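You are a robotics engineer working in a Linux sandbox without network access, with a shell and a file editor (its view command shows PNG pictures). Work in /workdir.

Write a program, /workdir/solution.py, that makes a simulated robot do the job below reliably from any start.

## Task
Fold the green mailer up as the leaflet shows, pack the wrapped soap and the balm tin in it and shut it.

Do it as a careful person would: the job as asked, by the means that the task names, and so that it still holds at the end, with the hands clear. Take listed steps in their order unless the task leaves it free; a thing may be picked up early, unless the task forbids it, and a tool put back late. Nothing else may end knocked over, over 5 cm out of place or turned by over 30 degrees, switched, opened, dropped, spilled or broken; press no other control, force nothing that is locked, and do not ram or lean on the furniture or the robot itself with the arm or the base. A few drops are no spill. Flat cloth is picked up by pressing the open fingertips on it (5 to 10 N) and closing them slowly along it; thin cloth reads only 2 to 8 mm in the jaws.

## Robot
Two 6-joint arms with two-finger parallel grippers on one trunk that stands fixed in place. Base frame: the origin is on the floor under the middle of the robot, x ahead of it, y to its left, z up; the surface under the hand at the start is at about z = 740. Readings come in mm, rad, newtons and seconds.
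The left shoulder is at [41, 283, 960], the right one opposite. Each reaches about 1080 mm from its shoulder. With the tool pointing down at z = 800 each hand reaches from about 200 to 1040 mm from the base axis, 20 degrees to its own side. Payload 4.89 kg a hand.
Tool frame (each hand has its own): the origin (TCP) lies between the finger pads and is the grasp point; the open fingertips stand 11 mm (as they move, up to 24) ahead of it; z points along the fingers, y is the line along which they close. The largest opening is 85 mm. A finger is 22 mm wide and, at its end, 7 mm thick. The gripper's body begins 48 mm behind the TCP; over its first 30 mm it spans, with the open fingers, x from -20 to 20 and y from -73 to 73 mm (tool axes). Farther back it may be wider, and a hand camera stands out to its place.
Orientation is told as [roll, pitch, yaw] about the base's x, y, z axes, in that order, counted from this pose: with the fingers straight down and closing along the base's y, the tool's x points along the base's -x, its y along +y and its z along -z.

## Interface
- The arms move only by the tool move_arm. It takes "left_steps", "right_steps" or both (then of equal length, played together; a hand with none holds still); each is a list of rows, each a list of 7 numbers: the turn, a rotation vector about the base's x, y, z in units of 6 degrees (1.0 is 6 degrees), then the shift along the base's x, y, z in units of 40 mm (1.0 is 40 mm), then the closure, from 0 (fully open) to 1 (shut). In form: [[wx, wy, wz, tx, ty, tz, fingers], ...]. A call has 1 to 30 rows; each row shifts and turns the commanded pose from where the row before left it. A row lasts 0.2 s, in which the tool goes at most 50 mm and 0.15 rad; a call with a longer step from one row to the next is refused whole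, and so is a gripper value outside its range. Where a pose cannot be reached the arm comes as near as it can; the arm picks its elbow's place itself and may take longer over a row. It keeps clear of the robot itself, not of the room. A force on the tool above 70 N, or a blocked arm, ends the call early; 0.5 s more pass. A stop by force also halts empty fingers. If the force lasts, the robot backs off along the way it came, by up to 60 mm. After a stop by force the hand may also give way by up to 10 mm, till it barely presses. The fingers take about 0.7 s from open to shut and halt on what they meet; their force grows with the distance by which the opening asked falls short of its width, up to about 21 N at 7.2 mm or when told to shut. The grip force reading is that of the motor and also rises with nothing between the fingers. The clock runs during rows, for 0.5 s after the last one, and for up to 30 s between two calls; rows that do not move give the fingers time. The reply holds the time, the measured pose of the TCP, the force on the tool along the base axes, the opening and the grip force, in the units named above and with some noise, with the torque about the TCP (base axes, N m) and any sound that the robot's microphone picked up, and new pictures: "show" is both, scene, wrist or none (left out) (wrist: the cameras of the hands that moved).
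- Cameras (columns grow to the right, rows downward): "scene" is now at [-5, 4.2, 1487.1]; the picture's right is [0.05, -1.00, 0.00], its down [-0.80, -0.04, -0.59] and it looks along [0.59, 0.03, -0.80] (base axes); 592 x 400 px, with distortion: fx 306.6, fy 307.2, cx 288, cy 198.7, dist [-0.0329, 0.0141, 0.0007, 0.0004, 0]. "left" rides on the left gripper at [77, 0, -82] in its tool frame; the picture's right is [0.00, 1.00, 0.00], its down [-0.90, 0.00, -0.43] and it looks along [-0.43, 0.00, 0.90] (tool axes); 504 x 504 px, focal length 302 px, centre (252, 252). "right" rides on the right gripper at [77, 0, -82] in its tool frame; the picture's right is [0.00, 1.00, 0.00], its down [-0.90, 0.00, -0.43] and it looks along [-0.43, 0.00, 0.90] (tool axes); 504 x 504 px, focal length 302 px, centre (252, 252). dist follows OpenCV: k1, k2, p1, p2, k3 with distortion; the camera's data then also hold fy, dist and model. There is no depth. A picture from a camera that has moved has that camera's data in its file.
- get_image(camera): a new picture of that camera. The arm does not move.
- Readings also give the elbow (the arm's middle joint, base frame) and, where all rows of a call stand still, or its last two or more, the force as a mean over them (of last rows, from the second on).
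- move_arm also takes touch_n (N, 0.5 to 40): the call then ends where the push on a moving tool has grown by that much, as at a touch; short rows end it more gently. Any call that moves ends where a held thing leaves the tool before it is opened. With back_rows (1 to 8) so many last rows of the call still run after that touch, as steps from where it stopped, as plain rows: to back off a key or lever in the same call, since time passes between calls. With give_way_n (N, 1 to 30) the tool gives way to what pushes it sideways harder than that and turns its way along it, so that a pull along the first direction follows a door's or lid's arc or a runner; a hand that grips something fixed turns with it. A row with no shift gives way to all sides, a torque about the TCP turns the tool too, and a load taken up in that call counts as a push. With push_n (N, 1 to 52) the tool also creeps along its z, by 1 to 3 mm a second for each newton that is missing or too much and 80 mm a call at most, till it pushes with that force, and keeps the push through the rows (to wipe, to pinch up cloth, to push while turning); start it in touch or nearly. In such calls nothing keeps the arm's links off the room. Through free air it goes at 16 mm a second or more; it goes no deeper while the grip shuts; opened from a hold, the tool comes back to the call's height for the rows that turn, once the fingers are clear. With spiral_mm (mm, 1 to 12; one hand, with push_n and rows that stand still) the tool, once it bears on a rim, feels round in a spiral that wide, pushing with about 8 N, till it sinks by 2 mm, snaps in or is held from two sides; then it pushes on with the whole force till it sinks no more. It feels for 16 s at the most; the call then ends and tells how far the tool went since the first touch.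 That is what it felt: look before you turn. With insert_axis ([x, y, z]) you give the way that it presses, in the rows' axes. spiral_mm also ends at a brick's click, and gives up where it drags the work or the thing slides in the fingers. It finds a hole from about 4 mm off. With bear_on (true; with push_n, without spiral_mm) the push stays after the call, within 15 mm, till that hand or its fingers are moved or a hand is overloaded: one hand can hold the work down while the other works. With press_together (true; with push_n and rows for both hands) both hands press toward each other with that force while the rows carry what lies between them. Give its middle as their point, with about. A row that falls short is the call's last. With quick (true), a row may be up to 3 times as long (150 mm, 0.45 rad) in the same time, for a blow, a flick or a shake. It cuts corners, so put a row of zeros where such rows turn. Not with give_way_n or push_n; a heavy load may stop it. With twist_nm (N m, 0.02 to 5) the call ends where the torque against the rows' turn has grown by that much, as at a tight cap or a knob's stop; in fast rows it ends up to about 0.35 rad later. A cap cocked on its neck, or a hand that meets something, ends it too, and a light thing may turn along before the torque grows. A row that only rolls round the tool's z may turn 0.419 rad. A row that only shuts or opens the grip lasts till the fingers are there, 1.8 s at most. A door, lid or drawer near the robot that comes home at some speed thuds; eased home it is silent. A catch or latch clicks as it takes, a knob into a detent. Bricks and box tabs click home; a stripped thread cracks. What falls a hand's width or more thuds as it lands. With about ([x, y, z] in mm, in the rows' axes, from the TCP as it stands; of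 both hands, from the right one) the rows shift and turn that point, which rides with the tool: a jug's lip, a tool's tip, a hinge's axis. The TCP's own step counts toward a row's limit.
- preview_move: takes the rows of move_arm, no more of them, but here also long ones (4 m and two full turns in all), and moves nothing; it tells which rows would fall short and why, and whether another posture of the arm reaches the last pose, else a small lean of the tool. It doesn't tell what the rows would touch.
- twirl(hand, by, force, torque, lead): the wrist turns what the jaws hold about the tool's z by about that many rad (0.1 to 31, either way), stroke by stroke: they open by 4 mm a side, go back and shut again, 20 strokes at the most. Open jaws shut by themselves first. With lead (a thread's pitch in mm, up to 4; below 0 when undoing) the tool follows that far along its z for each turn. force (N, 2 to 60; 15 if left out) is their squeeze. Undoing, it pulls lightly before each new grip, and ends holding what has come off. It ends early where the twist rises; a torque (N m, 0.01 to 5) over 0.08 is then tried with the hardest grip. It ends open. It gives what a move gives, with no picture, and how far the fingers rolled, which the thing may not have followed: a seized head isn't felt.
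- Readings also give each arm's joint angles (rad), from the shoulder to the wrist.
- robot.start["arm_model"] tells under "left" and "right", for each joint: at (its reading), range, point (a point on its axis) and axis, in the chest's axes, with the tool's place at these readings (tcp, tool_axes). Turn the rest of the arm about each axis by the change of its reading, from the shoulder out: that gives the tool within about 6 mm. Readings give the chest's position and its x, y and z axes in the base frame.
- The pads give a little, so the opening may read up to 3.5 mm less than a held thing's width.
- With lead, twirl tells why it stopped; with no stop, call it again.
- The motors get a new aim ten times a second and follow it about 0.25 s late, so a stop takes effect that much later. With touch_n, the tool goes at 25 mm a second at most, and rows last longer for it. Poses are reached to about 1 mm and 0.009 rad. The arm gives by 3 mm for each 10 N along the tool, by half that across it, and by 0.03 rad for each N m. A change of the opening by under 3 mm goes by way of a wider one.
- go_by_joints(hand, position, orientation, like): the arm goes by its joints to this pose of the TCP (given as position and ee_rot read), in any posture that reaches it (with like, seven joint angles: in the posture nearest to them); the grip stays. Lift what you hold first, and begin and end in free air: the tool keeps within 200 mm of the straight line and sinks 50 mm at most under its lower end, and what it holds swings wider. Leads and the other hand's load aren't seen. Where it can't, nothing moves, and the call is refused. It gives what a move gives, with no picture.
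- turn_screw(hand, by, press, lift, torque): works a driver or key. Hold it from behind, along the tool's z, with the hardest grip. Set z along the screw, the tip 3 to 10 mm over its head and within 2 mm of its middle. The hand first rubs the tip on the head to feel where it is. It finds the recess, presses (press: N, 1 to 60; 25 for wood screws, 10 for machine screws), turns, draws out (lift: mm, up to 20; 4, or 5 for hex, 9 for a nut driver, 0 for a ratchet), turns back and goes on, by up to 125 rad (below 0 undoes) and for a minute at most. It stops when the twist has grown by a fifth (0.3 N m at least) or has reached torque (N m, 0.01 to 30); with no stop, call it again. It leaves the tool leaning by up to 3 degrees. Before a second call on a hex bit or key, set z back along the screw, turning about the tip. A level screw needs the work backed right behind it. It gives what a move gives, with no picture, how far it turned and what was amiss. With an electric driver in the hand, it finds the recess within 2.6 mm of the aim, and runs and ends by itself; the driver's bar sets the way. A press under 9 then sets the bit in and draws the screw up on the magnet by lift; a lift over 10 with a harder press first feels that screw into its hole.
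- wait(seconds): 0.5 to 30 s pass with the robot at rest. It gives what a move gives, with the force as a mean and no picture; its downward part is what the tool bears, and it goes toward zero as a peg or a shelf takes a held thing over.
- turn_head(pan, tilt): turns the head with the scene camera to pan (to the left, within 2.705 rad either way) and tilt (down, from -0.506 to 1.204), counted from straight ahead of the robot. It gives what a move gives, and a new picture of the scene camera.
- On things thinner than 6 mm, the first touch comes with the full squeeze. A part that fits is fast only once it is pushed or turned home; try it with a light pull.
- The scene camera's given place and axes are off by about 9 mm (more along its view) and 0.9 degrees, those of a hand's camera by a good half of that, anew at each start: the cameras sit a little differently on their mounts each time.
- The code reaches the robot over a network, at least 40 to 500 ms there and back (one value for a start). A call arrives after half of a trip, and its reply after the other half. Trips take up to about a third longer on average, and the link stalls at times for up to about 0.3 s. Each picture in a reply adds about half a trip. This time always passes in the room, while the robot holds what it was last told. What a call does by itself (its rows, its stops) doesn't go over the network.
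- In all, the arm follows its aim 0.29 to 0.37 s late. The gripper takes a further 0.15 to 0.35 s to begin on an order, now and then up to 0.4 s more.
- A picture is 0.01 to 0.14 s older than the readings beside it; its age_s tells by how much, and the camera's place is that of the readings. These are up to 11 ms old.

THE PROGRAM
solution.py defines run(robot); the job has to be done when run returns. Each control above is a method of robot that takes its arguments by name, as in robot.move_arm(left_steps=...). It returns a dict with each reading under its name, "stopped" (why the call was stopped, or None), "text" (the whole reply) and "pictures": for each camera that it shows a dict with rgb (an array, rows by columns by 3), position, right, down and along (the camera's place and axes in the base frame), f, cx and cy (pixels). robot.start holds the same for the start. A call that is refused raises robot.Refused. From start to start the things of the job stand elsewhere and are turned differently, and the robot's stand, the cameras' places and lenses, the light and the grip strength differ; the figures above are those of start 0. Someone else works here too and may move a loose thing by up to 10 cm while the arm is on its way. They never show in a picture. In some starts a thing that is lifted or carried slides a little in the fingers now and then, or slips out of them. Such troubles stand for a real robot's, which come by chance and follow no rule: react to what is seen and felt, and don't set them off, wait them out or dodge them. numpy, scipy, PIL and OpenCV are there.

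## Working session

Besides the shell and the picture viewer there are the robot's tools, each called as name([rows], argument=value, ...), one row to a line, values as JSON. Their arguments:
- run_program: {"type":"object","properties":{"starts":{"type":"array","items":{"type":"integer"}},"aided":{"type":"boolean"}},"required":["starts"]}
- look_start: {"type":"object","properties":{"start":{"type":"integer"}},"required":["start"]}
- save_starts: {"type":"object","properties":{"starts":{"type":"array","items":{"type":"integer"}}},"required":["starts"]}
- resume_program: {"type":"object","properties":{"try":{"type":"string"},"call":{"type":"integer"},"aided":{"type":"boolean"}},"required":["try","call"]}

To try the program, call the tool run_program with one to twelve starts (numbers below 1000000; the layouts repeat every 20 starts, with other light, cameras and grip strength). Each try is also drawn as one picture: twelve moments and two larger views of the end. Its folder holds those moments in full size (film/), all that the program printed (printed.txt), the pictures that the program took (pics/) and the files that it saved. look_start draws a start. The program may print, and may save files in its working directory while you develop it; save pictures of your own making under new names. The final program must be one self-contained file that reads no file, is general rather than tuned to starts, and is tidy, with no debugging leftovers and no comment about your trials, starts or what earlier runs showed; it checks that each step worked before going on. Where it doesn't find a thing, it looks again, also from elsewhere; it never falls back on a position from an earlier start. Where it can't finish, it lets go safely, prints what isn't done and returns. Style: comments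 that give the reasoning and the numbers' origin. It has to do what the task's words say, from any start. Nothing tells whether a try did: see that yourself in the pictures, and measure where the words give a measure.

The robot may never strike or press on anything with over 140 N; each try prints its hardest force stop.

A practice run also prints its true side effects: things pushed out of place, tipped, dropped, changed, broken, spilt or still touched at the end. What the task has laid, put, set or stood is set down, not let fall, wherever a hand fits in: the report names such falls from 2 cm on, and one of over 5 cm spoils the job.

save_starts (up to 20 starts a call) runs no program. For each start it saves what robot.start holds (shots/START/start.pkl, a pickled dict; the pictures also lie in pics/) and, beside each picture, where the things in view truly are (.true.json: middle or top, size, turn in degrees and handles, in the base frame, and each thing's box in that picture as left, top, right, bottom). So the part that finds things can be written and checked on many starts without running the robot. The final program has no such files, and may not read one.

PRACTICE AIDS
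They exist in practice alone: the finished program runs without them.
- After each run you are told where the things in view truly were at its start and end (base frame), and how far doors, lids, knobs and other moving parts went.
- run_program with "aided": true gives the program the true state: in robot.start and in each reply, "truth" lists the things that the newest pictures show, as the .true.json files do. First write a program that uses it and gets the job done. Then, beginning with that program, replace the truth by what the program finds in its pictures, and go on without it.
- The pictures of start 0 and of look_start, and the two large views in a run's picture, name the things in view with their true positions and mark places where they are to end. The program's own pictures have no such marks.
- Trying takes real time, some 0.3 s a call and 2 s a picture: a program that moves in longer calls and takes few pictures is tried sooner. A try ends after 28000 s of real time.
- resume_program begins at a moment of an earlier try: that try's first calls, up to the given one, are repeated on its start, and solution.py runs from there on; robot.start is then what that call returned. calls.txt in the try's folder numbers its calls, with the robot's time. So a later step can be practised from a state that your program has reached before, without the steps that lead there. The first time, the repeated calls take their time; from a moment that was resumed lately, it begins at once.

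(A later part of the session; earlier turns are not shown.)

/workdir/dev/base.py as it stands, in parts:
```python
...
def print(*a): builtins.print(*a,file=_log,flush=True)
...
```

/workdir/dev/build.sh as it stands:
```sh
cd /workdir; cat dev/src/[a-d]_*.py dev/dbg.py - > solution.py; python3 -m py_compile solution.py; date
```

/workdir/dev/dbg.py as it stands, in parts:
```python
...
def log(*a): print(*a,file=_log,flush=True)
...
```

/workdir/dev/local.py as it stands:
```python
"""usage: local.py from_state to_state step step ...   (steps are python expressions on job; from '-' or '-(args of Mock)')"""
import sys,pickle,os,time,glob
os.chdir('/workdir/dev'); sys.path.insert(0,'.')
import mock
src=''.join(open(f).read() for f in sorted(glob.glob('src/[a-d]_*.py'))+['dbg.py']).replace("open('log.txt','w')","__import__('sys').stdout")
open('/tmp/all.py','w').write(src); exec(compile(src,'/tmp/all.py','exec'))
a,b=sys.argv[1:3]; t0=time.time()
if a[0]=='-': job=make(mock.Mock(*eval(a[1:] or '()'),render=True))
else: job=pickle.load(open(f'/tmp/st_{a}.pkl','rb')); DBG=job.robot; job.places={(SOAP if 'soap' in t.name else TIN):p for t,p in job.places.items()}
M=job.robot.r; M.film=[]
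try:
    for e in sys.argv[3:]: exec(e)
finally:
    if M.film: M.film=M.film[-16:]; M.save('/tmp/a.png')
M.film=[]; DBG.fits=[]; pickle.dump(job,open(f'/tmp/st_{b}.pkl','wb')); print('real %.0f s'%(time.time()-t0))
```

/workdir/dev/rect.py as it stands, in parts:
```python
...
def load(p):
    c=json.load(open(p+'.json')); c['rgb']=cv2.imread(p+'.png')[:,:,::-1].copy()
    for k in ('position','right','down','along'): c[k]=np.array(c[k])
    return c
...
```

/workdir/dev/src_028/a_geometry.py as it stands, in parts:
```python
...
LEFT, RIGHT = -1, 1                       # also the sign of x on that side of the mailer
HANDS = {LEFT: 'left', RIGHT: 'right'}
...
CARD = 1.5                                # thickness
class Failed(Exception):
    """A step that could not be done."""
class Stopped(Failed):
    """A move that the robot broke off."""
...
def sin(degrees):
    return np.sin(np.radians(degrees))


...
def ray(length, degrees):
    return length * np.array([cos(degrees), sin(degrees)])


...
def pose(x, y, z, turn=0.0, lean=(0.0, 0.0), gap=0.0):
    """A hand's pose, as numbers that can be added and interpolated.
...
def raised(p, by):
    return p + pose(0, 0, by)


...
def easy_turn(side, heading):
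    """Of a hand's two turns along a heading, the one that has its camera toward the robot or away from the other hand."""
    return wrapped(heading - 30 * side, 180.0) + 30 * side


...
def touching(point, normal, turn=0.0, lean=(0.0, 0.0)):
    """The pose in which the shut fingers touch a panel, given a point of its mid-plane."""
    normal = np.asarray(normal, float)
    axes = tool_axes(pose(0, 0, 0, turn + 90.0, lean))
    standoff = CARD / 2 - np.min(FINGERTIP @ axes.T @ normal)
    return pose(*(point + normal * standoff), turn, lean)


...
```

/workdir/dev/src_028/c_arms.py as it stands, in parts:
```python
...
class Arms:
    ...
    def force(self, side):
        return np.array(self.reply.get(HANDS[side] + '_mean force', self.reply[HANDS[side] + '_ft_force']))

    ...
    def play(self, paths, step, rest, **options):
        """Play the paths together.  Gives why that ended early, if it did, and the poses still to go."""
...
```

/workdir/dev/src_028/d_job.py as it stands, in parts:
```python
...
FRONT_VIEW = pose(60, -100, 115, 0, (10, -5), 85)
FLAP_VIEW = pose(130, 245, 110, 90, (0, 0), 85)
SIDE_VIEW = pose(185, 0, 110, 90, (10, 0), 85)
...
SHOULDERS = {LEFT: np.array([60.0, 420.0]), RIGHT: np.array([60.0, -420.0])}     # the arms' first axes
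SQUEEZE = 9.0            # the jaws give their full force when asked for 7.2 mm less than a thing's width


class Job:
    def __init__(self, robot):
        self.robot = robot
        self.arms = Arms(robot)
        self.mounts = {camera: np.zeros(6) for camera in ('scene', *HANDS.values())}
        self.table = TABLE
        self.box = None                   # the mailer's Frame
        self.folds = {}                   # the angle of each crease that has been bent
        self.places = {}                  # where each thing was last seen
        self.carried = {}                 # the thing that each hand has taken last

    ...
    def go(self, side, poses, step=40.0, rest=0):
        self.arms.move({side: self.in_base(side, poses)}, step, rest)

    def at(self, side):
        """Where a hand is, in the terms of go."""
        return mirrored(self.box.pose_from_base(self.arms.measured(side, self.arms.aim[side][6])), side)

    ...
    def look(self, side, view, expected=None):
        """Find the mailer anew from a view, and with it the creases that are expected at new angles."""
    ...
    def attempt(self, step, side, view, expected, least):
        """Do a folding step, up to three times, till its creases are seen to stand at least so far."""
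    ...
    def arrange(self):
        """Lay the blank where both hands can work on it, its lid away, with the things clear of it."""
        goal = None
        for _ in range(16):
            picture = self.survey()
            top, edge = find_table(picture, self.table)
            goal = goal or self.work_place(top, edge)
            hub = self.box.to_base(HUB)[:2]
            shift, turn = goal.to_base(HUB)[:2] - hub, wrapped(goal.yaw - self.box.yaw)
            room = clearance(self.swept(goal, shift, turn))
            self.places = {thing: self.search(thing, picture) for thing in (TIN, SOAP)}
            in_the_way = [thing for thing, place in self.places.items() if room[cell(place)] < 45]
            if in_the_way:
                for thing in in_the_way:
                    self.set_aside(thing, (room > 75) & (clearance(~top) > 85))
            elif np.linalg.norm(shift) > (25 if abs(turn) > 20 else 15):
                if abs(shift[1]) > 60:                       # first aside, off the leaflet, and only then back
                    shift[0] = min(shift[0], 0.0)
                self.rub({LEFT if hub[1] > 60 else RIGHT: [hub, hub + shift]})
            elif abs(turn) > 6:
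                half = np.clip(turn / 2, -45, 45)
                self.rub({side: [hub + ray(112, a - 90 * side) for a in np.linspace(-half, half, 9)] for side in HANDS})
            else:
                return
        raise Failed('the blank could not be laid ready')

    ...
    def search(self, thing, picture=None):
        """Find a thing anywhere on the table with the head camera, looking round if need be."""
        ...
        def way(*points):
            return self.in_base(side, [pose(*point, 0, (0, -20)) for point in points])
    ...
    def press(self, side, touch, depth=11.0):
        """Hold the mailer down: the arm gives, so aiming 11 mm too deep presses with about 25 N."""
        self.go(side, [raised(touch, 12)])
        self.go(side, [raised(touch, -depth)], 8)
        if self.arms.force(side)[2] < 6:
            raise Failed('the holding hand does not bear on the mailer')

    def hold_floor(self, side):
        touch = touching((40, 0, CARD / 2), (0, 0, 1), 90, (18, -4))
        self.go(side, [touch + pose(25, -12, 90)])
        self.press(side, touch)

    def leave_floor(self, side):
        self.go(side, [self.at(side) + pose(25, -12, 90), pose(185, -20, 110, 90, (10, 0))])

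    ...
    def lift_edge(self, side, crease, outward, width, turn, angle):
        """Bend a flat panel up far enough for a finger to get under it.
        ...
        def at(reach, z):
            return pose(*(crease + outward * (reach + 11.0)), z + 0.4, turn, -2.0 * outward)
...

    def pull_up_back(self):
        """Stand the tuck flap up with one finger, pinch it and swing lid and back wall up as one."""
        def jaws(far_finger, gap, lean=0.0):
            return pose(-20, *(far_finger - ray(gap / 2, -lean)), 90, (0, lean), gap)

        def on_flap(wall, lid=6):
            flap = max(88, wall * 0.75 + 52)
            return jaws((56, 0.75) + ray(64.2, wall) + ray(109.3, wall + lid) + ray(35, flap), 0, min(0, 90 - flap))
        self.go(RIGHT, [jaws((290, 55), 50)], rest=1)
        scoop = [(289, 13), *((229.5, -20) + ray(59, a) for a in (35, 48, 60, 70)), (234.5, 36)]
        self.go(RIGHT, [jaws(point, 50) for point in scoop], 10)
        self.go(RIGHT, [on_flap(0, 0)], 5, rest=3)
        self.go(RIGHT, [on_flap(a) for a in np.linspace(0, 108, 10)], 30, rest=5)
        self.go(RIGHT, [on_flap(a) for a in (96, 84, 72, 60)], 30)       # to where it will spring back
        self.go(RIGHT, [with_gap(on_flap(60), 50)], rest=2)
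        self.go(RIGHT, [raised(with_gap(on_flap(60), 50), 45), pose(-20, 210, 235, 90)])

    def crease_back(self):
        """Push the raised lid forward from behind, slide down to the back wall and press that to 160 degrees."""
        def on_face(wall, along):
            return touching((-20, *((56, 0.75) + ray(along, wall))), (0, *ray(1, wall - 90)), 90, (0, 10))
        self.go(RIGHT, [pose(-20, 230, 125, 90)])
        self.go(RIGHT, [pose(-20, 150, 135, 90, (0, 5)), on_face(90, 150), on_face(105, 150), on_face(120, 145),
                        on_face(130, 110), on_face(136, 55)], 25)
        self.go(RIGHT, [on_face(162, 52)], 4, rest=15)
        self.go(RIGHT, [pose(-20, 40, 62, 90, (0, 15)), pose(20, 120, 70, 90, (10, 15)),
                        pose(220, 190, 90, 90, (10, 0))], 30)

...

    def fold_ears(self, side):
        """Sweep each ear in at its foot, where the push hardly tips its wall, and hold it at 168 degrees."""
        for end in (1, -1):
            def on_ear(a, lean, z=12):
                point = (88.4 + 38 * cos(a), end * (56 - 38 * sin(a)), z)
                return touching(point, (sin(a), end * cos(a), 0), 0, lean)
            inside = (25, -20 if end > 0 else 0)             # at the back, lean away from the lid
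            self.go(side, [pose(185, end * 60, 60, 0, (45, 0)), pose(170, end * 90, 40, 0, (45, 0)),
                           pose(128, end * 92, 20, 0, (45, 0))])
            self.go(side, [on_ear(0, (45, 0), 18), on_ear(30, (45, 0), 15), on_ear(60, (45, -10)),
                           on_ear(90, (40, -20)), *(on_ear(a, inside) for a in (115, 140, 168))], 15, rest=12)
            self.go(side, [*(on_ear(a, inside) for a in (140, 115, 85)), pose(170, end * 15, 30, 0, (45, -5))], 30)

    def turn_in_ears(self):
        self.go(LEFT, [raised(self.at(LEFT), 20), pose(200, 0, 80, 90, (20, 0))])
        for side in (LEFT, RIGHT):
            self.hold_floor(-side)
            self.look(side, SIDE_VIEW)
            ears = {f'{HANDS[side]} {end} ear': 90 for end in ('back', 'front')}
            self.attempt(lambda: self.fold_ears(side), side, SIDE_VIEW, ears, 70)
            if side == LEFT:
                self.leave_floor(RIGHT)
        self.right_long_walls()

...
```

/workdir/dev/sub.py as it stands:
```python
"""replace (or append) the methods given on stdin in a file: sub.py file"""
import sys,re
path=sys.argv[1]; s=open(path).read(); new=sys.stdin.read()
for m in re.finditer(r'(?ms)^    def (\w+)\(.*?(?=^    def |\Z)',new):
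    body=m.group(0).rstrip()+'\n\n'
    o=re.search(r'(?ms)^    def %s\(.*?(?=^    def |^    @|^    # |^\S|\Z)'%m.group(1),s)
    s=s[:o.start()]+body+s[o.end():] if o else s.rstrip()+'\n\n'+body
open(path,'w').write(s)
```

```bash
cd /workdir; grep -n -B2 '70 N' runs/028_start1/log.txt | cut -c1-130 | head -8; python3 - <<'EOF'
import pickle,re,numpy as np
np.set_printoptions(suppress=True,precision=0,linewidth=200)
for s in (1,3,4,5,8,13,18,19):
    D=pickle.load(open(f'runs/028_start{s}/dump.pkl','rb'))['states']; L=open(f'runs/028_start{s}/log.txt').read().split('\n')
    R=[(int(re.match(r'#(\d+)',l).group(1)),l,'70 N' in L[i+1]) for i,l in enumerate(L) if ' rub:' in l]
    for i,(n,l,st) in enumerate(R):
        if i+1<len(R) and 'f[' in l and 'f[' not in R[i-1][1]:
            a=D[n]['aim']; b=D[n+1]['aim']
            print(s,' '.join(f"{'LR'[h>0]}{np.array(a[h][:2])}>{np.array(b[h][:2])} ln{np.array(a[h][4:6])}" for h in (-1,1) if a[h][2]<760),re.findall(r',(\d+)\]',l)[:2],'STOP' if R[i+1][2] else '')
EOF
```

```text
34-#36 t86 rub: Rf[-2,4,18] 
35-#37 t87 rub:  box[4,-2,0,0,0]  AIMr[-152,35,5,0,0,0,0]
36:  !! stopped in row 4 (right hand): the force on the tool passed its limit at 70 N (the readings are from after the stop); the 
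--
43-#43 t101 rub: Rf[-6,3,16] 
44-#44 t105 rub:  box[54,-54,0,-1,0]  AIMr[-37,10,5,0,0,0,0]
45:  !! stopped in row 13 (right hand): the force on the tool passed its limit at 70 N (the readings are from after the stop); the
--
1 R[ 415. -133.]>[ 575. -170.] ln[15. -3.] ['18'] STOP
1 R[ 420. -134.]>[ 575. -170.] ln[15. -3.] ['16'] STOP
1 R[ 497. -149.]>[ 575. -170.] ln[14. -4.] ['14', '0'] 
1 R[ 547. -161.]>[ 575. -170.] ln[14. -5.] ['15', '0'] 
1 L[486. -86.]>[644. -86.] ln[12. 10.] R[ 644. -244.]>[ 486. -244.] ln[-12. -10.] ['12', '12'] 
1 L[498. -82.]>[644. -82.] ln[12.  9.] R[ 644. -253.]>[ 498. -253.] ln[-12.  -9.] ['14', '14'] 
1 L[545. -62.]>[611. -62.] ln[14.  4.] R[ 611. -276.]>[ 545. -276.] ln[-14.  -4.] ['13', '13'] 
3 R[ 663. -125.]>[ 611. -130.] ln[-15.  -1.] ['1', '11'] 
3 L[580. -29.]>[683. -29.] ln[14.  6.] R[ 683. -228.]>[ 580. -228.] ln[-14.  -6.] ['10', '9'] 
3 R[ 638. -131.]>[ 611. -130.] ln[-15.   0.] ['12'] 
3 L[614. -18.]>[631. -18.] ln[15.  1.] R[ 631. -241.]>[ 614. -241.] ln[-15.  -1.] ['9', '11'] 
4 R[ 526. -104.]>[ 575. -130.] ln[13. -7.] ['14'] 
4 L[495. -24.]>[618. -24.] ln[13.  7.] R[ 618. -211.]>[ 495. -211.] ln[-13.  -7.] ['10', '12'] 
4 L[541. -11.]>[586. -11.] ln[15.  3.] R[ 586. -231.]>[ 541. -231.] ln[-15.  -3.] ['10', '11'] 
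4 R[ 561. -121.]>[ 575. -130.] ln[12. -8.] ['16'] 
5 L[633.  80.]>[ 575. -130.] ln[ -4. -14.] ['11'] 
5 L[658. -48.]>[500. -48.] ln[-12.  10.] R[ 500. -207.]>[ 658. -207.] ln[ 12. -10.] ['9', '13'] 
5 R[ 601. -119.]>[ 575. -130.] ln[-14.  -6.] ['13'] 
5 L[640. -27.]>[530. -27.] ln[-14.   6.] R[ 530. -223.]>[ 640. -223.] ln[14. -6.] ['7', '13'] 
5 R[ 590. -125.]>[ 575. -130.] ln[-14.  -5.] ['11'] 
8 L[663.  61.]>[ 611. -130.] ln[ -4. -14.] ['10'] 
8 L[671. -33.]>[556. -33.] ln[-13.   7.] R[ 556. -225.]>[ 671. -225.] ln[13. -7.] ['9', '13'] 
8 L[629. -14.]>[613. -14.] ln[-15.   1.] R[ 613. -238.]>[ 629. -238.] ln[15. -1.] ['9', '12'] 
13 R[538.  28.]>[ 538. -130.] ln[  0. -15.] ['11'] 
13 R[ 539. -128.]>[ 575. -130.] ln[15. -1.] ['13'] 
13 L[634. -44.]>[488. -44.] ln[-12.   9.] R[ 488. -213.]>[ 634. -213.] ln[12. -9.] ['9', '15'] STOP
13 L[632. -40.]>[493. -40.] ln[-13.   8.] R[ 493. -216.]>[ 632. -216.] ln[13. -8.] ['10', '16'] 
13 L[604. -12.]>[557. -12.] ln[-15.   3.] R[ 557. -231.]>[ 604. -231.] ln[15. -3.] ['11', '13'] 
18 R[501. -29.]>[ 501. -170.] ln[  0. -15.] ['12'] 
18 R[ 508. -111.]>[ 575. -170.] ln[ 11. -10.] ['12', '0'] 
18 R[ 552. -144.]>[ 575. -170.] ln[ 10. -11.] ['13'] 
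18 L[489. -81.]>[648. -81.] ln[12. 10.] R[ 648. -239.]>[ 489. -239.] ln[-12. -10.] ['12', '11'] 
18 L[511. -70.]>[639. -70.] ln[13.  8.] R[ 639. -254.]>[ 511. -254.] ln[-13.  -8.] ['11', '12'] 
18 L[554. -55.]>[604. -55.] ln[15.  3.] R[ 604. -273.]>[ 554. -273.] ln[-15.  -3.] ['13', '12'] 
19 R[ 486. -131.]>[ 575. -130.] ln[15.  0.] ['17'] 
19 L[605. -24.]>[541. -24.] ln[-15.   4.] R[ 541. -239.]>[ 605. -239.] ln[15. -4.] ['10', '18'] 
```

```bash
cd /workdir; for s in 3 5 8 13 19; do echo "== $s"; grep -E '^#' runs/028_start$s/log.txt | grep -E ' (B|F)=' | sed -E 's/^#[0-9]+ t[0-9]+ //; s/ [LR]f\[[^]]*\]//g; s/ box\[[^]]*\]//; s/ AIM.*//; s/ (l|r)[a-z]+=[-0-9]+//g; s/ (L|T)=[-0-9]+//g' | tr '\n' ';' | sed 's/fold_ears/fe/g; s/right_long_walls/RLW/g; s/pull_up_back/pub/g; s/crease_back/cb/g' ; echo; done; grep -B1 -A12 right_long runs/028_start13/log.txt | cut -c1-120 | head -32
```

```text
== 3
lift_edge: F=10;lift_edge: F=57;lift_edge: F=25;pub: B=108;pub: B=61;pub: B=54;pub: B=47;cb: B=134;cb: B=156;cb: B=88;fold_front: F=156;fold_front: F=86;fe: B=80;fe: F=79;fe: B=78;fe: F=83;RLW: B=91;RLW: B=89;RLW: F=90;RLW: F=87;
== 5
lift_edge: F=50;lift_edge: F=21;pub: B=108;pub: B=63;pub: B=55;pub: B=48;cb: B=134;cb: B=157;cb: B=89;fold_front: F=154;fold_front: F=86;fe: B=78;fe: F=82;fe: B=80;fe: F=80;RLW: B=88;RLW: F=92;RLW: F=87;raise_outer_wall: B=82;lock: B=84;
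== 8
lift_edge: F=9;lift_edge: F=56;lift_edge: F=25;pub: B=109;pub: B=62;pub: B=55;pub: B=49;cb: B=135;cb: B=157;cb: B=90;fold_front: F=154;fold_front: F=86;fe: B=80;fe: F=80;RLW: B=89;RLW: F=91;RLW: F=87;raise_outer_wall: B=82;hold_wall: B=84;
== 13
lift_edge: F=51;lift_edge: F=21;pub: B=109;pub: B=63;pub: B=55;pub: B=48;cb: B=137;cb: B=158;cb: B=90;fold_front: F=154;fold_front: F=86;fe: B=81;fe: F=80;fe: B=83;fe: B=86;fe: B=82;RLW: B=90;RLW: F=91;RLW: F=87;raise_outer_wall: B=80;lock: B=82;back_out: B=84;
== 19
lift_edge: F=52;lift_edge: F=21;pub: B=109;pub: B=62;pub: B=55;pub: B=48;cb: B=136;cb: B=158;cb: B=89;fold_front: F=154;fold_front: F=86;fe: B=78;fe: F=80;fe: B=81;fe: F=81;RLW: B=90;RLW: F=91;RLW: F=87;
  FIT24 n=276 moved[0.3,0.3;-0.2] err[-0.9,-0.7,-0.4] rbe=92 0.3s
#169 t357 right_long_walls: Lf[-2,-1,24] 
#170 t359 right_long_walls: Lf[-1,-2,24] Rf[0,2,-0] B=90 L=2 rw=20
#171 t362 right_long_walls: Lf[-2,-1,23] rw=6
#172 t364 right_long_walls: Lf[0,-2,24] 
#173 t366 right_long_walls: Lf[-1,-1,24] Rf[0,-2,0] F=91
#174 t368 right_long_walls: Lf[-1,-1,23] F=87
#175 t372 look: Lf[-1,-1,24] 
  FIT25 n=276 moved[0.1,0.1;-0.0] err[-1.1,-0.7,-0.4] F=87 B=91 0.4s
#178 t374 lift_edge: Lf[-1,-2,25] 
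#179 t377 lift_edge: Lf[-1,-2,24] Rf[8,-1,7] 
#180 t379 lift_edge: Lf[-3,-1,24] Rf[5,-2,8] rt=4 ri=60
#181 t380 lift_edge: Lf[-3,-1,24] rt=0 ri=27
#182 t382 look: Lf[-2,-1,24] 
  FIT26 n=275 moved[-1.0,0.1;-0.1] err[-0.1,-0.8,-0.3] ri=26 0.3s
#185 t386 raise_outer_wall: Lf[-3,-2,24] 
#186 t392 raise_outer_wall: Lf[-2,-1,24] B=80 L=-1 ro=82 rt=11 ri=56
#187 t394 raise_outer_wall: Lf[-2,-2,25] ro=39 rt=1 ri=28
#188 t395 roll_in: Lf[-2,-1,24] 
```

```bash
cd /workdir/dev; diff -rq src src_028
python3 sub.py src/d_job.py <<'EOF'
    def rub(self, strokes):
        """Draw the flat blank over the table under shut fingertips, along lists of x, y at 60 mm/s.

        The wrist leans ahead: upright fingers would judder over the card, like chalk that is pushed over
        a board.  Near its shoulder an arm is stiffer, so it leans more and needs less depth for 13 N.
        """
        paths = {}
        for side, points in strokes.items():
            away = np.linalg.norm(points[0] - SHOULDERS[side])
            lean, depth = np.interp(away, (480, 650), (28, 15)), np.interp(away, (450, 750), (4.0, 6.5))
            headings = np.degrees(np.arctan2(*np.gradient(points, axis=0).T[::-1]))
            z = self.table + CARD + 11 * sin(lean) - depth
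            paths[side] = [pose(*point, z, easy_turn(side, heading), ray(lean, heading))
                           for point, heading in zip(points, headings)]
        self.arms.move({side: [raised(path[0], 180), raised(path[0], 18)] for side, path in paths.items()})
        self.arms.move({side: path[:1] for side, path in paths.items()}, 5)
        self.arms.play(paths, 12.5, 0)
        self.arms.move({side: [raised(self.arms.aim[side], 20)] for side in paths}, 10)

    def loosen_ends(self):
        """Lift the front wall and the tuck flap off the table, with the holder in line with the push.

        The left hand takes the front wall: the right arm, folded so tightly, would judder on the table.
        """
        touch = touching((0, 25, CARD / 2), (0, 0, 1), 90, (25, 0))
        for side, view, name, edge in ((LEFT, FRONT_VIEW, 'front', ((20, -56), (0, -1), 63, 0, 55)),
                                       (RIGHT, FLAP_VIEW, 'flap', ((20, 229.5), (0, 1), 59, 0, 65))):
            self.look(side, view + pose(70, 0, 40))
            self.go(-side, [touch + pose(40, 0, 90)])
            self.press(-side, touch)
            self.look(side, view)
            self.attempt(lambda: self.lift_edge(side, *edge), side, view, {name: 24}, 15)
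            self.go(-side, [touch + pose(40, 0, 90)])
        self.press(LEFT, touching((140, 0, CARD / 2), (0, 0, 1), 90, (30, 0)))
        self.look(RIGHT, FLAP_VIEW)

    def crease_back(self):
        """Push the raised lid forward from behind, slide down to the back wall and press that to 160 degrees."""
        self.go(RIGHT, [pose(-20, 230, 125, 90)])
        self.go(RIGHT, [pose(-20, 150, 135, 90, (0, 5)),
                        *(on_back(-20, *at) for at in ((90, 150), (105, 150), (120, 145), (130, 110), (136, 55)))], 25)
        self.go(RIGHT, [on_back(-20, 162, 52)], 4, rest=15)
        self.go(RIGHT, [pose(-20, 40, 62, 90, (0, 15)), pose(20, 120, 70, 90, (10, 15)),
                        pose(220, 190, 90, 90, (10, 0))], 30)

    def right_long_walls(self):
        """Work on the ears leaves both long walls leaning out, which lifts the ears into the ridges' way."""
        behind = pose(40, 120, 150, 90, (0, 10))
        self.go(RIGHT, [pose(200, 130, 140, 90), behind])
        self.go(RIGHT, [on_back(40, 89.5, 150)], 12, rest=3)
        self.go(RIGHT, [behind, pose(200, 130, 140, 90)])
        before = pose(50, -95, 45, 0, (0, -20))
        self.go(RIGHT, [pose(190, -95, 100, 30), before])
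        self.go(RIGHT, [touching((50, -52.5, 45), (0, -1, 0), 0, (0, -20))], 10, rest=3)
        self.go(RIGHT, [before, pose(170, -90, 90)])
        self.folds.update(front=88, back=88)

    def lock(self, side):
        """Press the ridge flat with the palm till both tabs click, which takes 25 to 40 N.

        A full pinch brings the tabs over their slots, but only while the ridge bears little; and the
        load reaches the ridge only once the pinch on the 6.5 mm wall is eased.  So the two alternate.
        Leaning 32 degrees keeps the fingertips off the floor.
        """
        def astride(z, gap):
            return pose(88.2, 15, z, 0, (0, -32), gap)
        self.arms.clicks = 0
        self.go(side, [astride(8, 6)], 3, rest=2)
        for newtons, gap in 3 * ((5, 0), (30, 0), (42, 6), (46, 0), (44, 6), (5, 6)):
            deeper = (newtons - self.arms.force(side)[2]) / 3.0      # the arm gives 1 mm for about 3 N
            with suppress(Stopped):                                  # the ridge may drop with a jolt
                self.go(side, [astride(self.arms.aim[side][2] - self.table - deeper, gap)], 3, rest=4)
            if self.arms.clicks >= 2:
                self.folds.update({f'{HANDS[side]} {part}': 90 for part in ('outer wall', 'ridge', 'inner wall')})
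                return
        raise Failed(f'the tabs of the {HANDS[side]} wall did not click')
EOF
python3 sub.py src/c_arms.py <<'EOF'
    def move(self, paths, step=40.0, rest=0):
        """Move along the paths at step mm a row (0.2 s), then stand still for rest rows.

        Card that slides between open jaws counts as a lost load and stops the call; the move goes on.
        """
        still = {side: [self.aim[side]] for side in HANDS if side not in paths}
        for _ in range(5):
            why, paths = self.play(paths, step, rest)
            if not why:
                return
            if 'left the tool' not in why and 'out of reach' not in why:
                break
            rest = 0
        if still:
            self.play(still, 6.0, 0)                         # a stop has made the holding hand let up too
        raise Stopped('a move was cut short: ' + why)
EOF
python3 - <<'EOF'
p='/workdir/dev/src/d_job.py'; s=open(p).read()
s=s.replace("""                self.rub({LEFT if hub[1] > 60 else RIGHT: [hub, hub + shift]})
""","""                side = min(HANDS, key=lambda s: abs(np.linalg.norm(hub + shift / 2 - SHOULDERS[s]) - EASY_REACH))
                self.rub({side: [hub, hub + shift]})
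""")
s=s.replace("""SQUEEZE = 9.0 ""","""EASY_REACH = 660.0       # from there, midway between an arm folded tightly and one stretched out
SQUEEZE = 9.0 """)
s=s.replace('''

class Job:''','''

def on_back(x, wall, along):
    """Shut fingers behind the back wall or the lid that is in line with it, so far along from the floor."""
    return touching((x, *((56, 0.75) + ray(along, wall))), (0, *ray(1, wall - 90)), 90, (0, 10))


class Job:''')
s=s.replace("half = np.clip(turn / 2, -45, 45)","half = np.clip(0.65 * turn, -48, 48)         # in a turn the fingertips slip by about a quarter")
open(p,'w').write(s)
EOF
python3 dry.py "[(509,-190,-96),(509,-190,-84),(630,-120,-84),(630,-120,-96)]" | grep -v 'hold_wall\|leave_wall\|shutR\|close_sides'
timeout 560 python3 local.py "-((530,-140,-88),)" x "job.survey()" "FIX=True" "job.raise_long_walls()" "job.turn_in_ears()" 2>&1 | grep -E '!|loosen|right_long|lift_edge|Error|Failed' | grep -v fold_ears | cut -c1-150 | tail -36
```

```text
== (509, -190, -96)
fold_wingR             u 175 D 175..447 x 227 q6 48 sing 0.62 [ 71  19 112   0  30 -42]
== (509, -190, -84)
fold_frontR            u 174 D 176..368 x 159 q6 106 sing 0.99 [ -32 -136    9    0    0  -30]
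== (630, -120, -84)
loosen_endsR           u 390 D 504..815 x 439 q6 97 sing 0.91 [207 -59 232  26   8   0]
lift_edgeR             u 483 D 485..820 x 541 q6 102 sing 1.00 [236   0  -1  90  -2   0]
pull_up_backR          u 369 D 381..797 x 347 q6 90 sing 0.98 [-20 -32 187  90   0 -43]
crease_backR           u 573 D 591..784 x 569 q6 102 sing 0.98 [-20 -11  88  90   0  10]
== (630, -120, -96)
loosen_endsR           u 388 D 487..790 x 438 q6 88 sing 0.91 [135   2 169  60  16   0]
lift_edgeR             u 434 D 437..797 x 491 q6 91 sing 1.00 [239   0   0  90  -2   0]
pull_up_backR          u 399 D 411..781 x 350 q6 81 sing 0.92 [-20 -32 187  90   0 -43]
#7 t10 loosen_ends:    |  
#13 t18 lift_edge: Rf[2,0,32] box[-2,-1,0,0,0]   | r_pad-base:9 
#14 t20 lift_edge: Lf[0,-10,3] Rf[2,0,32] box[-2,-1,0,0,0]   | r_pad-base:9 l_pad-table:3 l_pad-F:4 
#15 t22 lift_edge: Lf[0,-4,4] Rf[1,1,32] box[-2,-1,0,0,0] F=57  | r_pad-base:9 l_pad-F:5 
#16 t23 lift_edge: Rf[1,1,32] box[-2,-1,0,0,0] F=25  | r_pad-base:9 
#20 t27 loosen_ends:  box[-2,-2,0,0,0]   | r_pad-base:10 
#24 t34 loosen_ends:    |  
#30 t43 lift_edge: Lf[-2,0,32]   | l_pad-base:9 
#31 t45 lift_edge: Lf[-1,0,32] Rf[0,7,3]   | l_pad-base:9 r_pad-table:1 r_pad-T:4 
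#32 t47 lift_edge: Lf[-1,-1,32] Rf[0,5,8] T=64  | l_pad-base:9 r_pad-T:4 
#33 t49 lift_edge: Lf[-1,-1,32] T=30  | l_pad-base:9 
#37 t54 loosen_ends:    | l_pad-base:9 
```

```bash
cd /workdir/dev; timeout 560 python3 local.py "-((530,-140,-88),)" x "job.survey()" "FIX=True" "job.raise_long_walls()" "job.turn_in_ears()" > /tmp/o.txt 2>&1; tail -14 /tmp/o.txt | cut -c1-170
```

```text
    self.hold_floor(-side)
    ~~~~~~~~~~~~~~~^^^^^^^
  File "/tmp/all.py", line 943, in hold_floor
    self.press(side, touch)
    ~~~~~~~~~~^^^^^^^^^^^^^
  File "/tmp/all.py", line 936, in press
    self.go(side, [raised(touch, -depth)], 8)
    ~~~~~~~^^^^^^^^^^^^^^^^^^^^^^^^^^^^^^^^^^
  File "/tmp/all.py", line 609, in go
    self.arms.move({side: self.in_base(side, poses)}, step, rest)
    ~~~~~~~~~~~~~~^^^^^^^^^^^^^^^^^^^^^^^^^^^^^^^^^^^^^^^^^^^^^^^
  File "/tmp/all.py", line 561, in move
    raise Stopped('a move was cut short: ' + why)
Stopped: a move was cut short: force
```

```bash
cd /workdir/dev; grep -E '^#|FIT|!!' /tmp/o.txt | tail -22 | cut -c1-170
```

```text
#46 t68 pull_up_back: Lf[-1,1,32] T=89  | r_pad-T:21 l_pad-lo:9 
#47 t74 pull_up_back: Lf[-1,0,32] B=109 L=4 T=20  | r_pad-T:21 l_pad-lo:10 
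#48 t76 pull_up_back: Lf[1,0,30] Rf[-1,-1,-3] B=64 L=-0 T=34  | r_pad-T:18 l_pad-lo:9 
#49 t78 pull_up_back: Lf[-2,0,31] B=52 T=51  | l_pad-lo:9 
#50 t80 pull_up_back: Lf[-1,0,31] B=48 T=48  | l_pad-lo:9 
#51 t81 crease_back: Lf[-1,0,32]   | l_pad-lo:9 
#52 t85 crease_back: Lf[-1,0,32] B=133 L=1  | l_pad-lo:9 r_link-T:0 r_fol-L:3 r_link2-T:4 r_pad-L:4 r_pad-B:1 
#53 t90 crease_back: Lf[-1,0,31] Rf[0,-2,4] B=160 lbe=-37 rbe=-37  | l_pad-lo:9 r_pad-B:6 
#54 t94 crease_back: Lf[-1,0,32] B=96 lbe=-17 rbe=-17  | r_pad-B:1 l_pad-lo:9 
#55 t96 look: Lf[-1,0,32]   | l_pad-lo:9 
  FIT9 n=250 moved[-2.0,1.7;-0.8] err[1.7,-3.1,0.2] T=43(49) lbe=-19 rbe=-21(-17) B=95 0.3s
#58 t101 fold_front: Lf[-1,0,32]   | l_pad-lo:9 
#59 t108 fold_front: Lf[-1,0,31] Rf[2,2,7] box[0,3,0,1,0] F=157 lfe=-29 rfe=-29  | l_pad-lo:10 r_pad-F:6 
#60 t110 fold_front: Lf[-1,0,32] box[0,3,0,1,0] F=92 lfe=-13 rfe=-12  | r_pad-F:1 l_pad-lo:9 
#61 t112 look: Lf[-2,0,32] box[0,3,0,1,0]   | l_pad-lo:9 
  FIT10 n=259 moved[5.3,4.7;1.0] err[-5.8,-1.3,0.2] F=88(91) T=51 lfe=-10 rfe=-11 0.3s
  FIT11 n=259 moved[5.8,1.2;-0.2] err[-5.7,-1.2,0.2] F=103(91) 0.2s
#64 t114 turn_in_ears:    | l_pad-lo:9 
#65 t117 hold_floor:  box[-3,1,0,0,0] B=94  | r_palm-T:1 
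#66 t119 press: Rf[5,-3,23] box[-29,42,0,5,0] F=80 B=96  | r_box-T:1 r_fol-F:2 r_fol2-rfe:23 
#67 t120 press: Rf[0,0,3] box[-30,39,0,6,0]   | r_fol-F:16 r_fol2-rfe:77 r_fol2-F:9 
#68 t121 press: Rf[0,0,3] box[-30,39,0,6,0]   | r_fol-F:1 r_fol2-rfe:3 
```

```bash
cd /workdir; python3 - <<'EOF'
import re,glob,collections,numpy as np
# where does the box get displaced relative to the belief (growth of the error within one call)?
out=collections.defaultdict(list)
for d in sorted(glob.glob('runs/028_*')):
    last=np.zeros(5)
    for l in open(d+'/log.txt'):
        if 'FIT' in l:
            m=re.search(r'err\[([^]]*)\]',l); e=[float(v) for v in m.group(1).split(',')]; last=np.array([e[0],e[1],0,e[2],0]); continue
        m=re.match(r'#(\d+) t\d+ (\w*):',l)
        if not m: continue
        b=re.search(r'box\[([^]]*)\]',l); e=np.array([float(v) for v in b.group(1).split(',')]) if b else None
        if e is not None:
            if np.abs(e-last).max()>2.2 and m.group(2)!='rub': out[m.group(2)].append(f"{d[14:]}#{m.group(1)}{(e-last).round().astype(int).tolist()}")
            last=e
for k,v in out.items(): print(k,' '.join(v).replace(', ',','))
EOF
```

```text
withdraw 1#20[5,-2,0,1,0] 13#20[9,0,0,0,0] 18#20[-7,0,0,0,0] 19#20[15,-3,0,0,0] 3#20[-6,-14,0,-1,0] 4#20[2,3,0,0,0] 5#20[-13,-13,0,1,0] 8#20[-6,-7,0,0,0]
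lift_edge 1#101[0,4,0,0,0] 18#97[2,3,0,1,0] 19#60[0,3,0,1,0]
fold_front 13#123[0,4,0,1,0] 18#132[0,3,0,2,0] 19#95[0,3,0,1,0] 3#125[0,4,0,2,0] 4#118[0,2,0,1,0] 5#116[0,4,0,1,0] 8#109[0,4,0,1,0]
lock 13#198[1,3,0,1,0]
roll_in 19#178[0,2,0,0,0]
right_long_walls 3#166[-1,3,0,1,0]
```

```bash
cd /workdir/dev; python3 sub.py src/d_job.py <<'EOF'
    def turn_in_ears(self):
        self.hold_floor(RIGHT)
        self.go(LEFT, [raised(self.at(LEFT), 20), pose(200, 0, 80, 90, (20, 0))])
        for side in (LEFT, RIGHT):
            self.look(side, SIDE_VIEW)
            ears = {f'{HANDS[side]} {end} ear': 90 for end in ('back', 'front')}
            self.attempt(lambda: self.fold_ears(side), side, SIDE_VIEW, ears, 70)
            if side == LEFT:
                self.leave_floor(RIGHT)
                self.hold_floor(LEFT)
        self.right_long_walls()
EOF
timeout 560 python3 local.py "-((530,-140,-88),)" x "job.survey()" "FIX=True" "job.raise_long_walls()" "job.turn_in_ears()" > /tmp/o.txt 2>&1; grep -E '!|hold_floor|press|right_long|Stopped|Failed' /tmp/o.txt | tail -16 | cut -c1-170
```

```text
#25 t35 press:    |  
#26 t36 press: Lf[-2,0,32]   | l_pad-base:8 
#38 t56 press:    |  
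#39 t57 press: Lf[-3,0,32]   | l_pad-lo:8 
#64 t116 hold_floor: Lf[-1,0,32] B=93  | l_pad-lo:9 r_palm-T:1 
#65 t117 press: Lf[-1,0,32] B=87 L=-0  | l_pad-lo:9 
#66 t118 press: Lf[-1,0,32] Rf[1,0,34]   | l_pad-lo:9 r_pad-base:21 
#81 t154 hold_floor:    | l_palm-T:0 
#82 t156 press:  B=87  |  
#83 t157 press: Lf[-1,0,32]   | l_pad-base:21 l_link2-L:0 
#96 t190 right_long_walls: Lf[0,0,32] box[1,-2,0,0,0]   | l_pad-base:25 l_link2-L:0 
#97 t192 right_long_walls: Lf[0,0,32] box[1,-2,0,0,0] L=1  | l_pad-base:26 l_link2-L:1 r_fol-L:0 
#98 t194 right_long_walls: Lf[0,0,32] box[1,-2,0,0,0] L=-0  | l_pad-base:25 l_link2-L:0 
#99 t198 right_long_walls: Lf[0,0,32] box[1,-2,0,0,0]   | l_pad-base:25 l_link2-L:0 
#100 t200 right_long_walls: Lf[0,1,32] Rf[1,-5,-0]   | l_pad-base:26 l_link2-L:0 r_pad-F:3 
#101 t202 right_long_walls: Lf[0,1,32]   | l_pad-base:26 l_link2-L:0 
```

```bash
cd /workdir; cat > dev/items.py <<'EOF'
"""one line per start: the steps that handled the things, and where the things truly were"""
import re,glob,sys
for d in sorted(glob.glob(f'/workdir/runs/{sys.argv[1]}_*')):
    out=[]; last={}; L=open(d+'/log.txt').read()
    for l in L.split('\n'):
        m=re.match(r'  \w+ (tin|soap) by (\w+): (.*?) true \[(.*?)\] (\S+) tilt (\S+)',l)
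        if m:
            c=tuple(round(float(v)) for v in m.group(4).split(','))
            if last.get(m.group(1))!=c or m.group(3)=='None': out.append(f"{m.group(1)[0]}{c[0]},{c[1]}"+('?' if m.group(3)=='None' else '')+(f' tilt{m.group(6)}' if float(m.group(6))>3 else ''))
            last[m.group(1)]=c
    print(d.split('_')[-1],' '.join(out),'| lock',len(re.findall(' lock:',L)),'rub',len(re.findall(' rub:',L))//4,'lift',len(re.findall(' lift_edge:',L))//4,'stops',re.findall(r'(\w+):.*\n.*passed its limit',L))
EOF
python3 dev/items.py 028; printf 'def run(robot): whole(robot)\n' | sh dev/build.sh
```

```text
start1 t519,-487 s516,253 t517,-563 | lock 0 rub 7 lift 2 stops ['rub', 'rub', 'lift_edge']
start13 t529,-277 s525,337 t719,-416 | lock 6 rub 5 lift 4 stops ['rub', 'lock', 'short']
start18 t462,-315 s597,311 t513,-312 t460,-565 t550,-186 t555,-211 s526,-149 | lock 8 rub 6 lift 4 stops []
start19 t375,-429 s487,280 t452,-524 t544,-153 t546,-175 s526,-112 | lock 9 rub 2 lift 4 stops []
start3 t626,-440 s486,57 t621,-525 s488,268 t598,-155 t604,-180 s543,133? s543,133? s580,-117 | lock 7 rub 4 lift 5 stops []
start4 t337,-281 s422,154 t454,-523 s453,268 t544,-152 t548,-178 s522,-115 | lock 9 rub 4 lift 4 stops []
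start5 t627,-234 s677,443 t733,-403 t682,-434 t554,-143 t556,-169 s538,-102 | lock 9 rub 5 lift 4 stops []
start8 t625,-194 s526,391 t753,-415 t694,-489 t597,-145 t599,-170 s575,-106 | lock 8 rub 3 lift 5 stops []
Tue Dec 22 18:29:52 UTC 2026
```

run_program(starts=[21,33,20,27,29,30,31,34,35,36,37,66], aided=true)

```text
start 21: the program ran to its end; ended at 701 s after 318 calls; force stops 0; side effects: none; picture: runs/029_start21/film.png
truly, at the start (base frame, mm): green mailer middle [446.0, -177.0, 741.0], turned 35.0 degrees; wrapped soap middle [516.0, 253.0, 750.0], turned -177.0 degrees; green mailer inside top [444.0, -174.0, 742.0], turned 35.0 degrees; balm tin middle [519.0, -487.0, 749.0], turned -77.0 degrees; green mailer left front ear middle [403.0, -313.0, 741.0], turned to -0.0 degrees (shut 90.0, open 0.0); green mailer front wall middle [496.0, -249.0, 741.0], turned to 0.0 degrees (shut 90.0, open 0.0); green mailer right lid wing middle [432.0, 28.0, 741.0], turned to 0.0 degrees (shut 90.0, open 0.0); green mailer right back ear middle [489.0, -42.0, 741.0], turned to 0.0 degrees (shut 90.0, open 0.0); green mailer right inner wall middle [603.0, -68.0, 741.0], turned to 0.0 degrees (shut 90.0, open 0.0); green mailer right front ear middle [588.0, -183.0, 741.0], turned to -0.0 degrees (shut 90.0, open 0.0); green mailer left outer wall middle [345.0, -248.0, 741.0], turned to -0.0 degrees (shut 90.0, open 0.0); green mailer right wall top middle [575.0, -87.0, 741.0], turned to 0.0 degrees (shut 90.0, open 0.0); green mailer left wall top middle [317.0, -267.0, 741.0], turned to -0.0 degrees (shut 90.0, open 0.0); green mailer right outer wall middle [547.0, -107.0, 741.0], turned to -0.0 degrees (shut 90.0, open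 0.0); green mailer left inner wall middle [289.0, -287.0, 741.0], turned to -0.0 degrees (shut 90.0, open 0.0); green mailer lid middle [346.0, -34.0, 741.0], turned to -0.0 degrees (shut 90.0, open 0.0)
truly, at the end (base frame, mm): green mailer middle [526.0, -187.0, 741.0], turned -87.0 degrees; wrapped soap middle [525.0, -168.0, 752.0], turned -178.0 degrees; balm tin middle [554.0, -229.0, 751.0], turned -70.0 degrees; green mailer right wall top middle [530.0, -275.0, 805.0], turned to 89.9 degrees (shut 90.0, open 0.0); green mailer right lid wing middle [532.0, -266.0, 781.0], turned to 95.9 degrees (shut 90.0, open 0.0); green mailer right outer wall middle [531.0, -278.0, 773.0], turned to 89.6 degrees (shut 90.0, open 0.0); green mailer right inner wall middle [530.0, -272.0, 774.0], turned to 89.4 degrees (shut 90.0, open 0.0); green mailer right front ear middle [497.0, -277.0, 773.0], turned to 89.5 degrees (shut 90.0, open 0.0); green mailer lid middle [529.0, -186.0, 805.0], turned to 91.5 degrees (shut 90.0, open 0.0); leaflet middle [839.0, 250.0, 873.0], turned -85.0 degrees; green mailer back wall middle [583.0, -184.0, 773.0], turned to 88.3 degrees (shut 90.0, open 0.0); green mailer tuck flap middle [473.0, -189.0, 776.0], turned to 87.6 degrees (shut 90.0, open 0.0); green mailer front wall middle [468.0, -189.0, 773.0], turned to 86.2 degrees (shut 90.0, open 0.0); green mailer left wall top middle [522.0, -98.0, 805.0], turned to 90.9 degrees (shut 90.0, open 0.0); green mailer left lid wing middle [524.0, -108.0, 781.0], turned to 98.1 degrees (shut 90.0, open 0.0); green mailer left inner wall middle [522.0, -101.0, 773.0], turned to 88.4 degrees (shut 90.0, open 0.0)
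truly, parts that move: green mailer left front ear turns from 90 (shut) to 0 (open) degrees: -0 at the start, -27.7 to 164.5 on the way, 89.5 at the end; green mailer front wall turns from 90 (shut) to 0 (open) degrees: 0 at the start, 0 to 153.5 on the way, 86.2 at the end; green mailer right lid wing turns from 90 (shut) to 0 (open) degrees: 0 at the start, 0 to 168.4 on the way, 95.9 at the end; green mailer right back ear turns from 90 (shut) to 0 (open) degrees: 0 at the start, -41.3 to 160.2 on the way, 89.5 at the end; green mailer right inner wall turns from 90 (shut) to 0 (open) degrees: 0 at the start, 0 to 130.3 on the way, 89.4 at the end; green mailer right front ear turns from 90 (shut) to 0 (open) degrees: -0 at the start, -27.7 to 165.1 on the way, 89.5 at the end; green mailer left outer wall turns from 90 (shut) to 0 (open) degrees: -0 at the start, -2.3 to 90.4 on the way, 89.6 at the end; green mailer right wall top turns from 90 (shut) to 0 (open) degrees: 0 at the start, 0 to 91.9 on the way, 89.9 at the end
The mailer is folded, packed and shut.

start 33: the program ran to its end; ended at 636 s after 319 calls; force stops 0; side effects: none; picture: runs/029_start33/film.png
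truly, at the start (base frame, mm): green mailer middle [527.0, 81.0, 741.0], turned -168.0 degrees; wrapped soap middle [525.0, 337.0, 750.0], turned -128.0 degrees; green mailer inside top [528.0, 77.0, 742.0], turned -168.0 degrees; balm tin middle [529.0, -277.0, 749.0], turned -46.0 degrees; leaflet middle [825.0, 404.0, 873.0], turned -94.0 degrees; green mailer tuck flap middle [579.0, -172.0, 741.0], turned to -0.0 degrees (shut 90.0, open 0.0); green mailer left lid wing middle [667.0, -69.0, 741.0], turned to 0.0 degrees (shut 90.0, open 0.0); green mailer lid middle [562.0, -90.0, 741.0], turned to -0.0 degrees (shut 90.0, open 0.0); green mailer left front ear middle [620.0, 189.0, 741.0], turned to -0.0 degrees (shut 90.0, open 0.0); green mailer right lid wing middle [458.0, -113.0, 741.0], turned to 0.0 degrees (shut 90.0, open 0.0); green mailer left back ear middle [655.0, 20.0, 741.0], turned to 0.0 degrees (shut 90.0, open 0.0); green mailer back wall middle [545.0, -5.0, 741.0], turned to -0.0 degrees (shut 90.0, open 0.0); green mailer left inner wall middle [714.0, 120.0, 741.0], turned to 0.0 degrees (shut 90.0, open 0.0); green mailer left wall top middle [681.0, 113.0, 741.0], turned to 0.0 degrees (shut 90.0, open 0.0); green mailer left outer wall middle [647.0, 106.0, 741.0], turned to -0.0 degrees (shut 90.0, open 0.0); green mailer right back ear middle [433.0, -26.0, 741.0], turned to 0.0 degrees (shut 90.0, open 0.0)
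truly, at the end (base frame, mm): green mailer middle [515.0, -141.0, 741.0], turned -85.0 degrees; wrapped soap middle [514.0, -122.0, 752.0], turned -176.0 degrees; green mailer inside top [519.0, -141.0, 742.0], turned -85.0 degrees; balm tin middle [545.0, -182.0, 751.0], turned -32.0 degrees; green mailer right wall top middle [522.0, -230.0, 805.0], turned to 93.1 degrees (shut 90.0, open 0.0); green mailer right outer wall middle [522.0, -232.0, 773.0], turned to 89.6 degrees (shut 90.0, open 0.0); green mailer right lid wing middle [524.0, -221.0, 781.0], turned to 96.5 degrees (shut 90.0, open 0.0); green mailer right back ear middle [555.0, -227.0, 772.0], turned to 89.5 degrees (shut 90.0, open 0.0); green mailer right inner wall middle [522.0, -227.0, 773.0], turned to 86.2 degrees (shut 90.0, open 0.0); green mailer right front ear middle [489.0, -233.0, 773.0], turned to 89.5 degrees (shut 90.0, open 0.0); leaflet middle [825.0, 404.0, 873.0], turned -94.0 degrees; green mailer lid middle [518.0, -141.0, 805.0], turned to 92.6 degrees (shut 90.0, open 0.0); green mailer back wall middle [572.0, -137.0, 773.0], turned to 87.8 degrees (shut 90.0, open 0.0); green mailer tuck flap middle [462.0, -146.0, 775.0], turned to 86.6 degrees (shut 90.0, open 0.0); green mailer front wall middle [457.0, -146.0, 773.0], turned to 86.7 degrees (shut 90.0, open 0.0); green mailer left wall top middle [507.0, -53.0, 805.0], turned to 91.4 degrees (shut 90.0, open 0.0)
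truly, parts that move: green mailer tuck flap turns from 90 (shut) to 0 (open) degrees: -0 at the start, -0 to 107.6 on the way, 86.6 at the end; green mailer left lid wing turns from 90 (shut) to 0 (open) degrees: 0 at the start, 0 to 172 on the way, 97.9 at the end; green mailer lid turns from 90 (shut) to 0 (open) degrees: -0 at the start, -6.8 to 92.6 on the way, 92.6 at the end; green mailer left front ear turns from 90 (shut) to 0 (open) degrees: -0 at the start, -32.5 to 163.4 on the way, 89.5 at the end; green mailer right lid wing turns from 90 (shut) to 0 (open) degrees: 0 at the start, 0 to 170.4 on the way, 96.5 at the end; green mailer left back ear turns from 90 (shut) to 0 (open) degrees: 0 at the start, -42.4 to 159.9 on the way, 89.5 at the end; green mailer back wall turns from 90 (shut) to 0 (open) degrees: -0 at the start, -0.1 to 157.4 on the way, 87.8 at the end; green mailer left inner wall turns from 90 (shut) to 0 (open) degrees: 0 at the start, 0 to 128.8 on the way, 88 at the end
The mailer is folded, packed and shut.

start 20: the program ran to its end; ended at 697 s after 343 calls; force stops 0; side effects: none; picture: runs/029_start20/film.png
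truly, at the start (base frame, mm): green mailer middle [616.0, -50.0, 741.0], turned 74.0 degrees; wrapped soap middle [428.0, 369.0, 750.0], turned 40.0 degrees; green mailer inside top [612.0, -49.0, 742.0], turned 74.0 degrees; balm tin middle [525.0, -326.0, 749.0], turned 74.0 degrees; green mailer left inner wall middle [564.0, -233.0, 741.0], turned to 0.0 degrees (shut 90.0, open 0.0); green mailer left wall top middle [573.0, -201.0, 741.0], turned to 0.0 degrees (shut 90.0, open 0.0); green mailer left outer wall middle [582.0, -168.0, 741.0], turned to -0.0 degrees (shut 90.0, open 0.0); green mailer left front ear middle [668.0, -182.0, 741.0], turned to -0.0 degrees (shut 90.0, open 0.0); green mailer left back ear middle [502.0, -135.0, 741.0], turned to 0.0 degrees (shut 90.0, open 0.0); green mailer right lid wing middle [477.0, 101.0, 741.0], turned to 0.0 degrees (shut 90.0, open 0.0); green mailer right back ear middle [565.0, 83.0, 741.0], turned to 0.0 degrees (shut 90.0, open 0.0); green mailer right inner wall middle [669.0, 134.0, 741.0], turned to 0.0 degrees (shut 90.0, open 0.0); green mailer right wall top middle [660.0, 101.0, 741.0], turned to 0.0 degrees (shut 90.0, open 0.0); green mailer right outer wall middle [650.0, 69.0, 741.0], turned to -0.0 degrees (shut 90.0, open 0.0); green mailer left lid wing middle [418.0, -104.0, 741.0], turned to 0.0 degrees (shut 90.0, open 0.0); green mailer front wall middle [701.0, -74.0, 741.0], turned to 0.0 degrees (shut 90.0, open 0.0)
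truly, at the end (base frame, mm): green mailer middle [532.0, -126.0, 741.0], turned -88.0 degrees; wrapped soap middle [534.0, -106.0, 752.0], turned 1.0 degrees; balm tin middle [557.0, -167.0, 751.0], turned 77.0 degrees; green mailer right wall top middle [535.0, -214.0, 805.0], turned to 91.8 degrees (shut 90.0, open 0.0); green mailer right outer wall middle [535.0, -217.0, 773.0], turned to 89.6 degrees (shut 90.0, open 0.0); green mailer right lid wing middle [539.0, -205.0, 781.0], turned to 96.2 degrees (shut 90.0, open 0.0); green mailer right back ear middle [568.0, -213.0, 773.0], turned to 89.5 degrees (shut 90.0, open 0.0); green mailer right inner wall middle [535.0, -211.0, 773.0], turned to 87.5 degrees (shut 90.0, open 0.0); green mailer right front ear middle [502.0, -215.0, 773.0], turned to 89.5 degrees (shut 90.0, open 0.0); green mailer lid middle [538.0, -125.0, 805.0], turned to 93.9 degrees (shut 90.0, open 0.0); leaflet middle [871.0, 409.0, 873.0], turned -79.0 degrees; green mailer back wall middle [591.0, -124.0, 773.0], turned to 86.3 degrees (shut 90.0, open 0.0); green mailer tuck flap middle [481.0, -127.0, 775.0], turned to 85.0 degrees (shut 90.0, open 0.0); green mailer front wall middle [475.0, -127.0, 773.0], turned to 86.5 degrees (shut 90.0, open 0.0); green mailer left wall top middle [530.0, -37.0, 805.0], turned to 93.0 degrees (shut 90.0, open 0.0)
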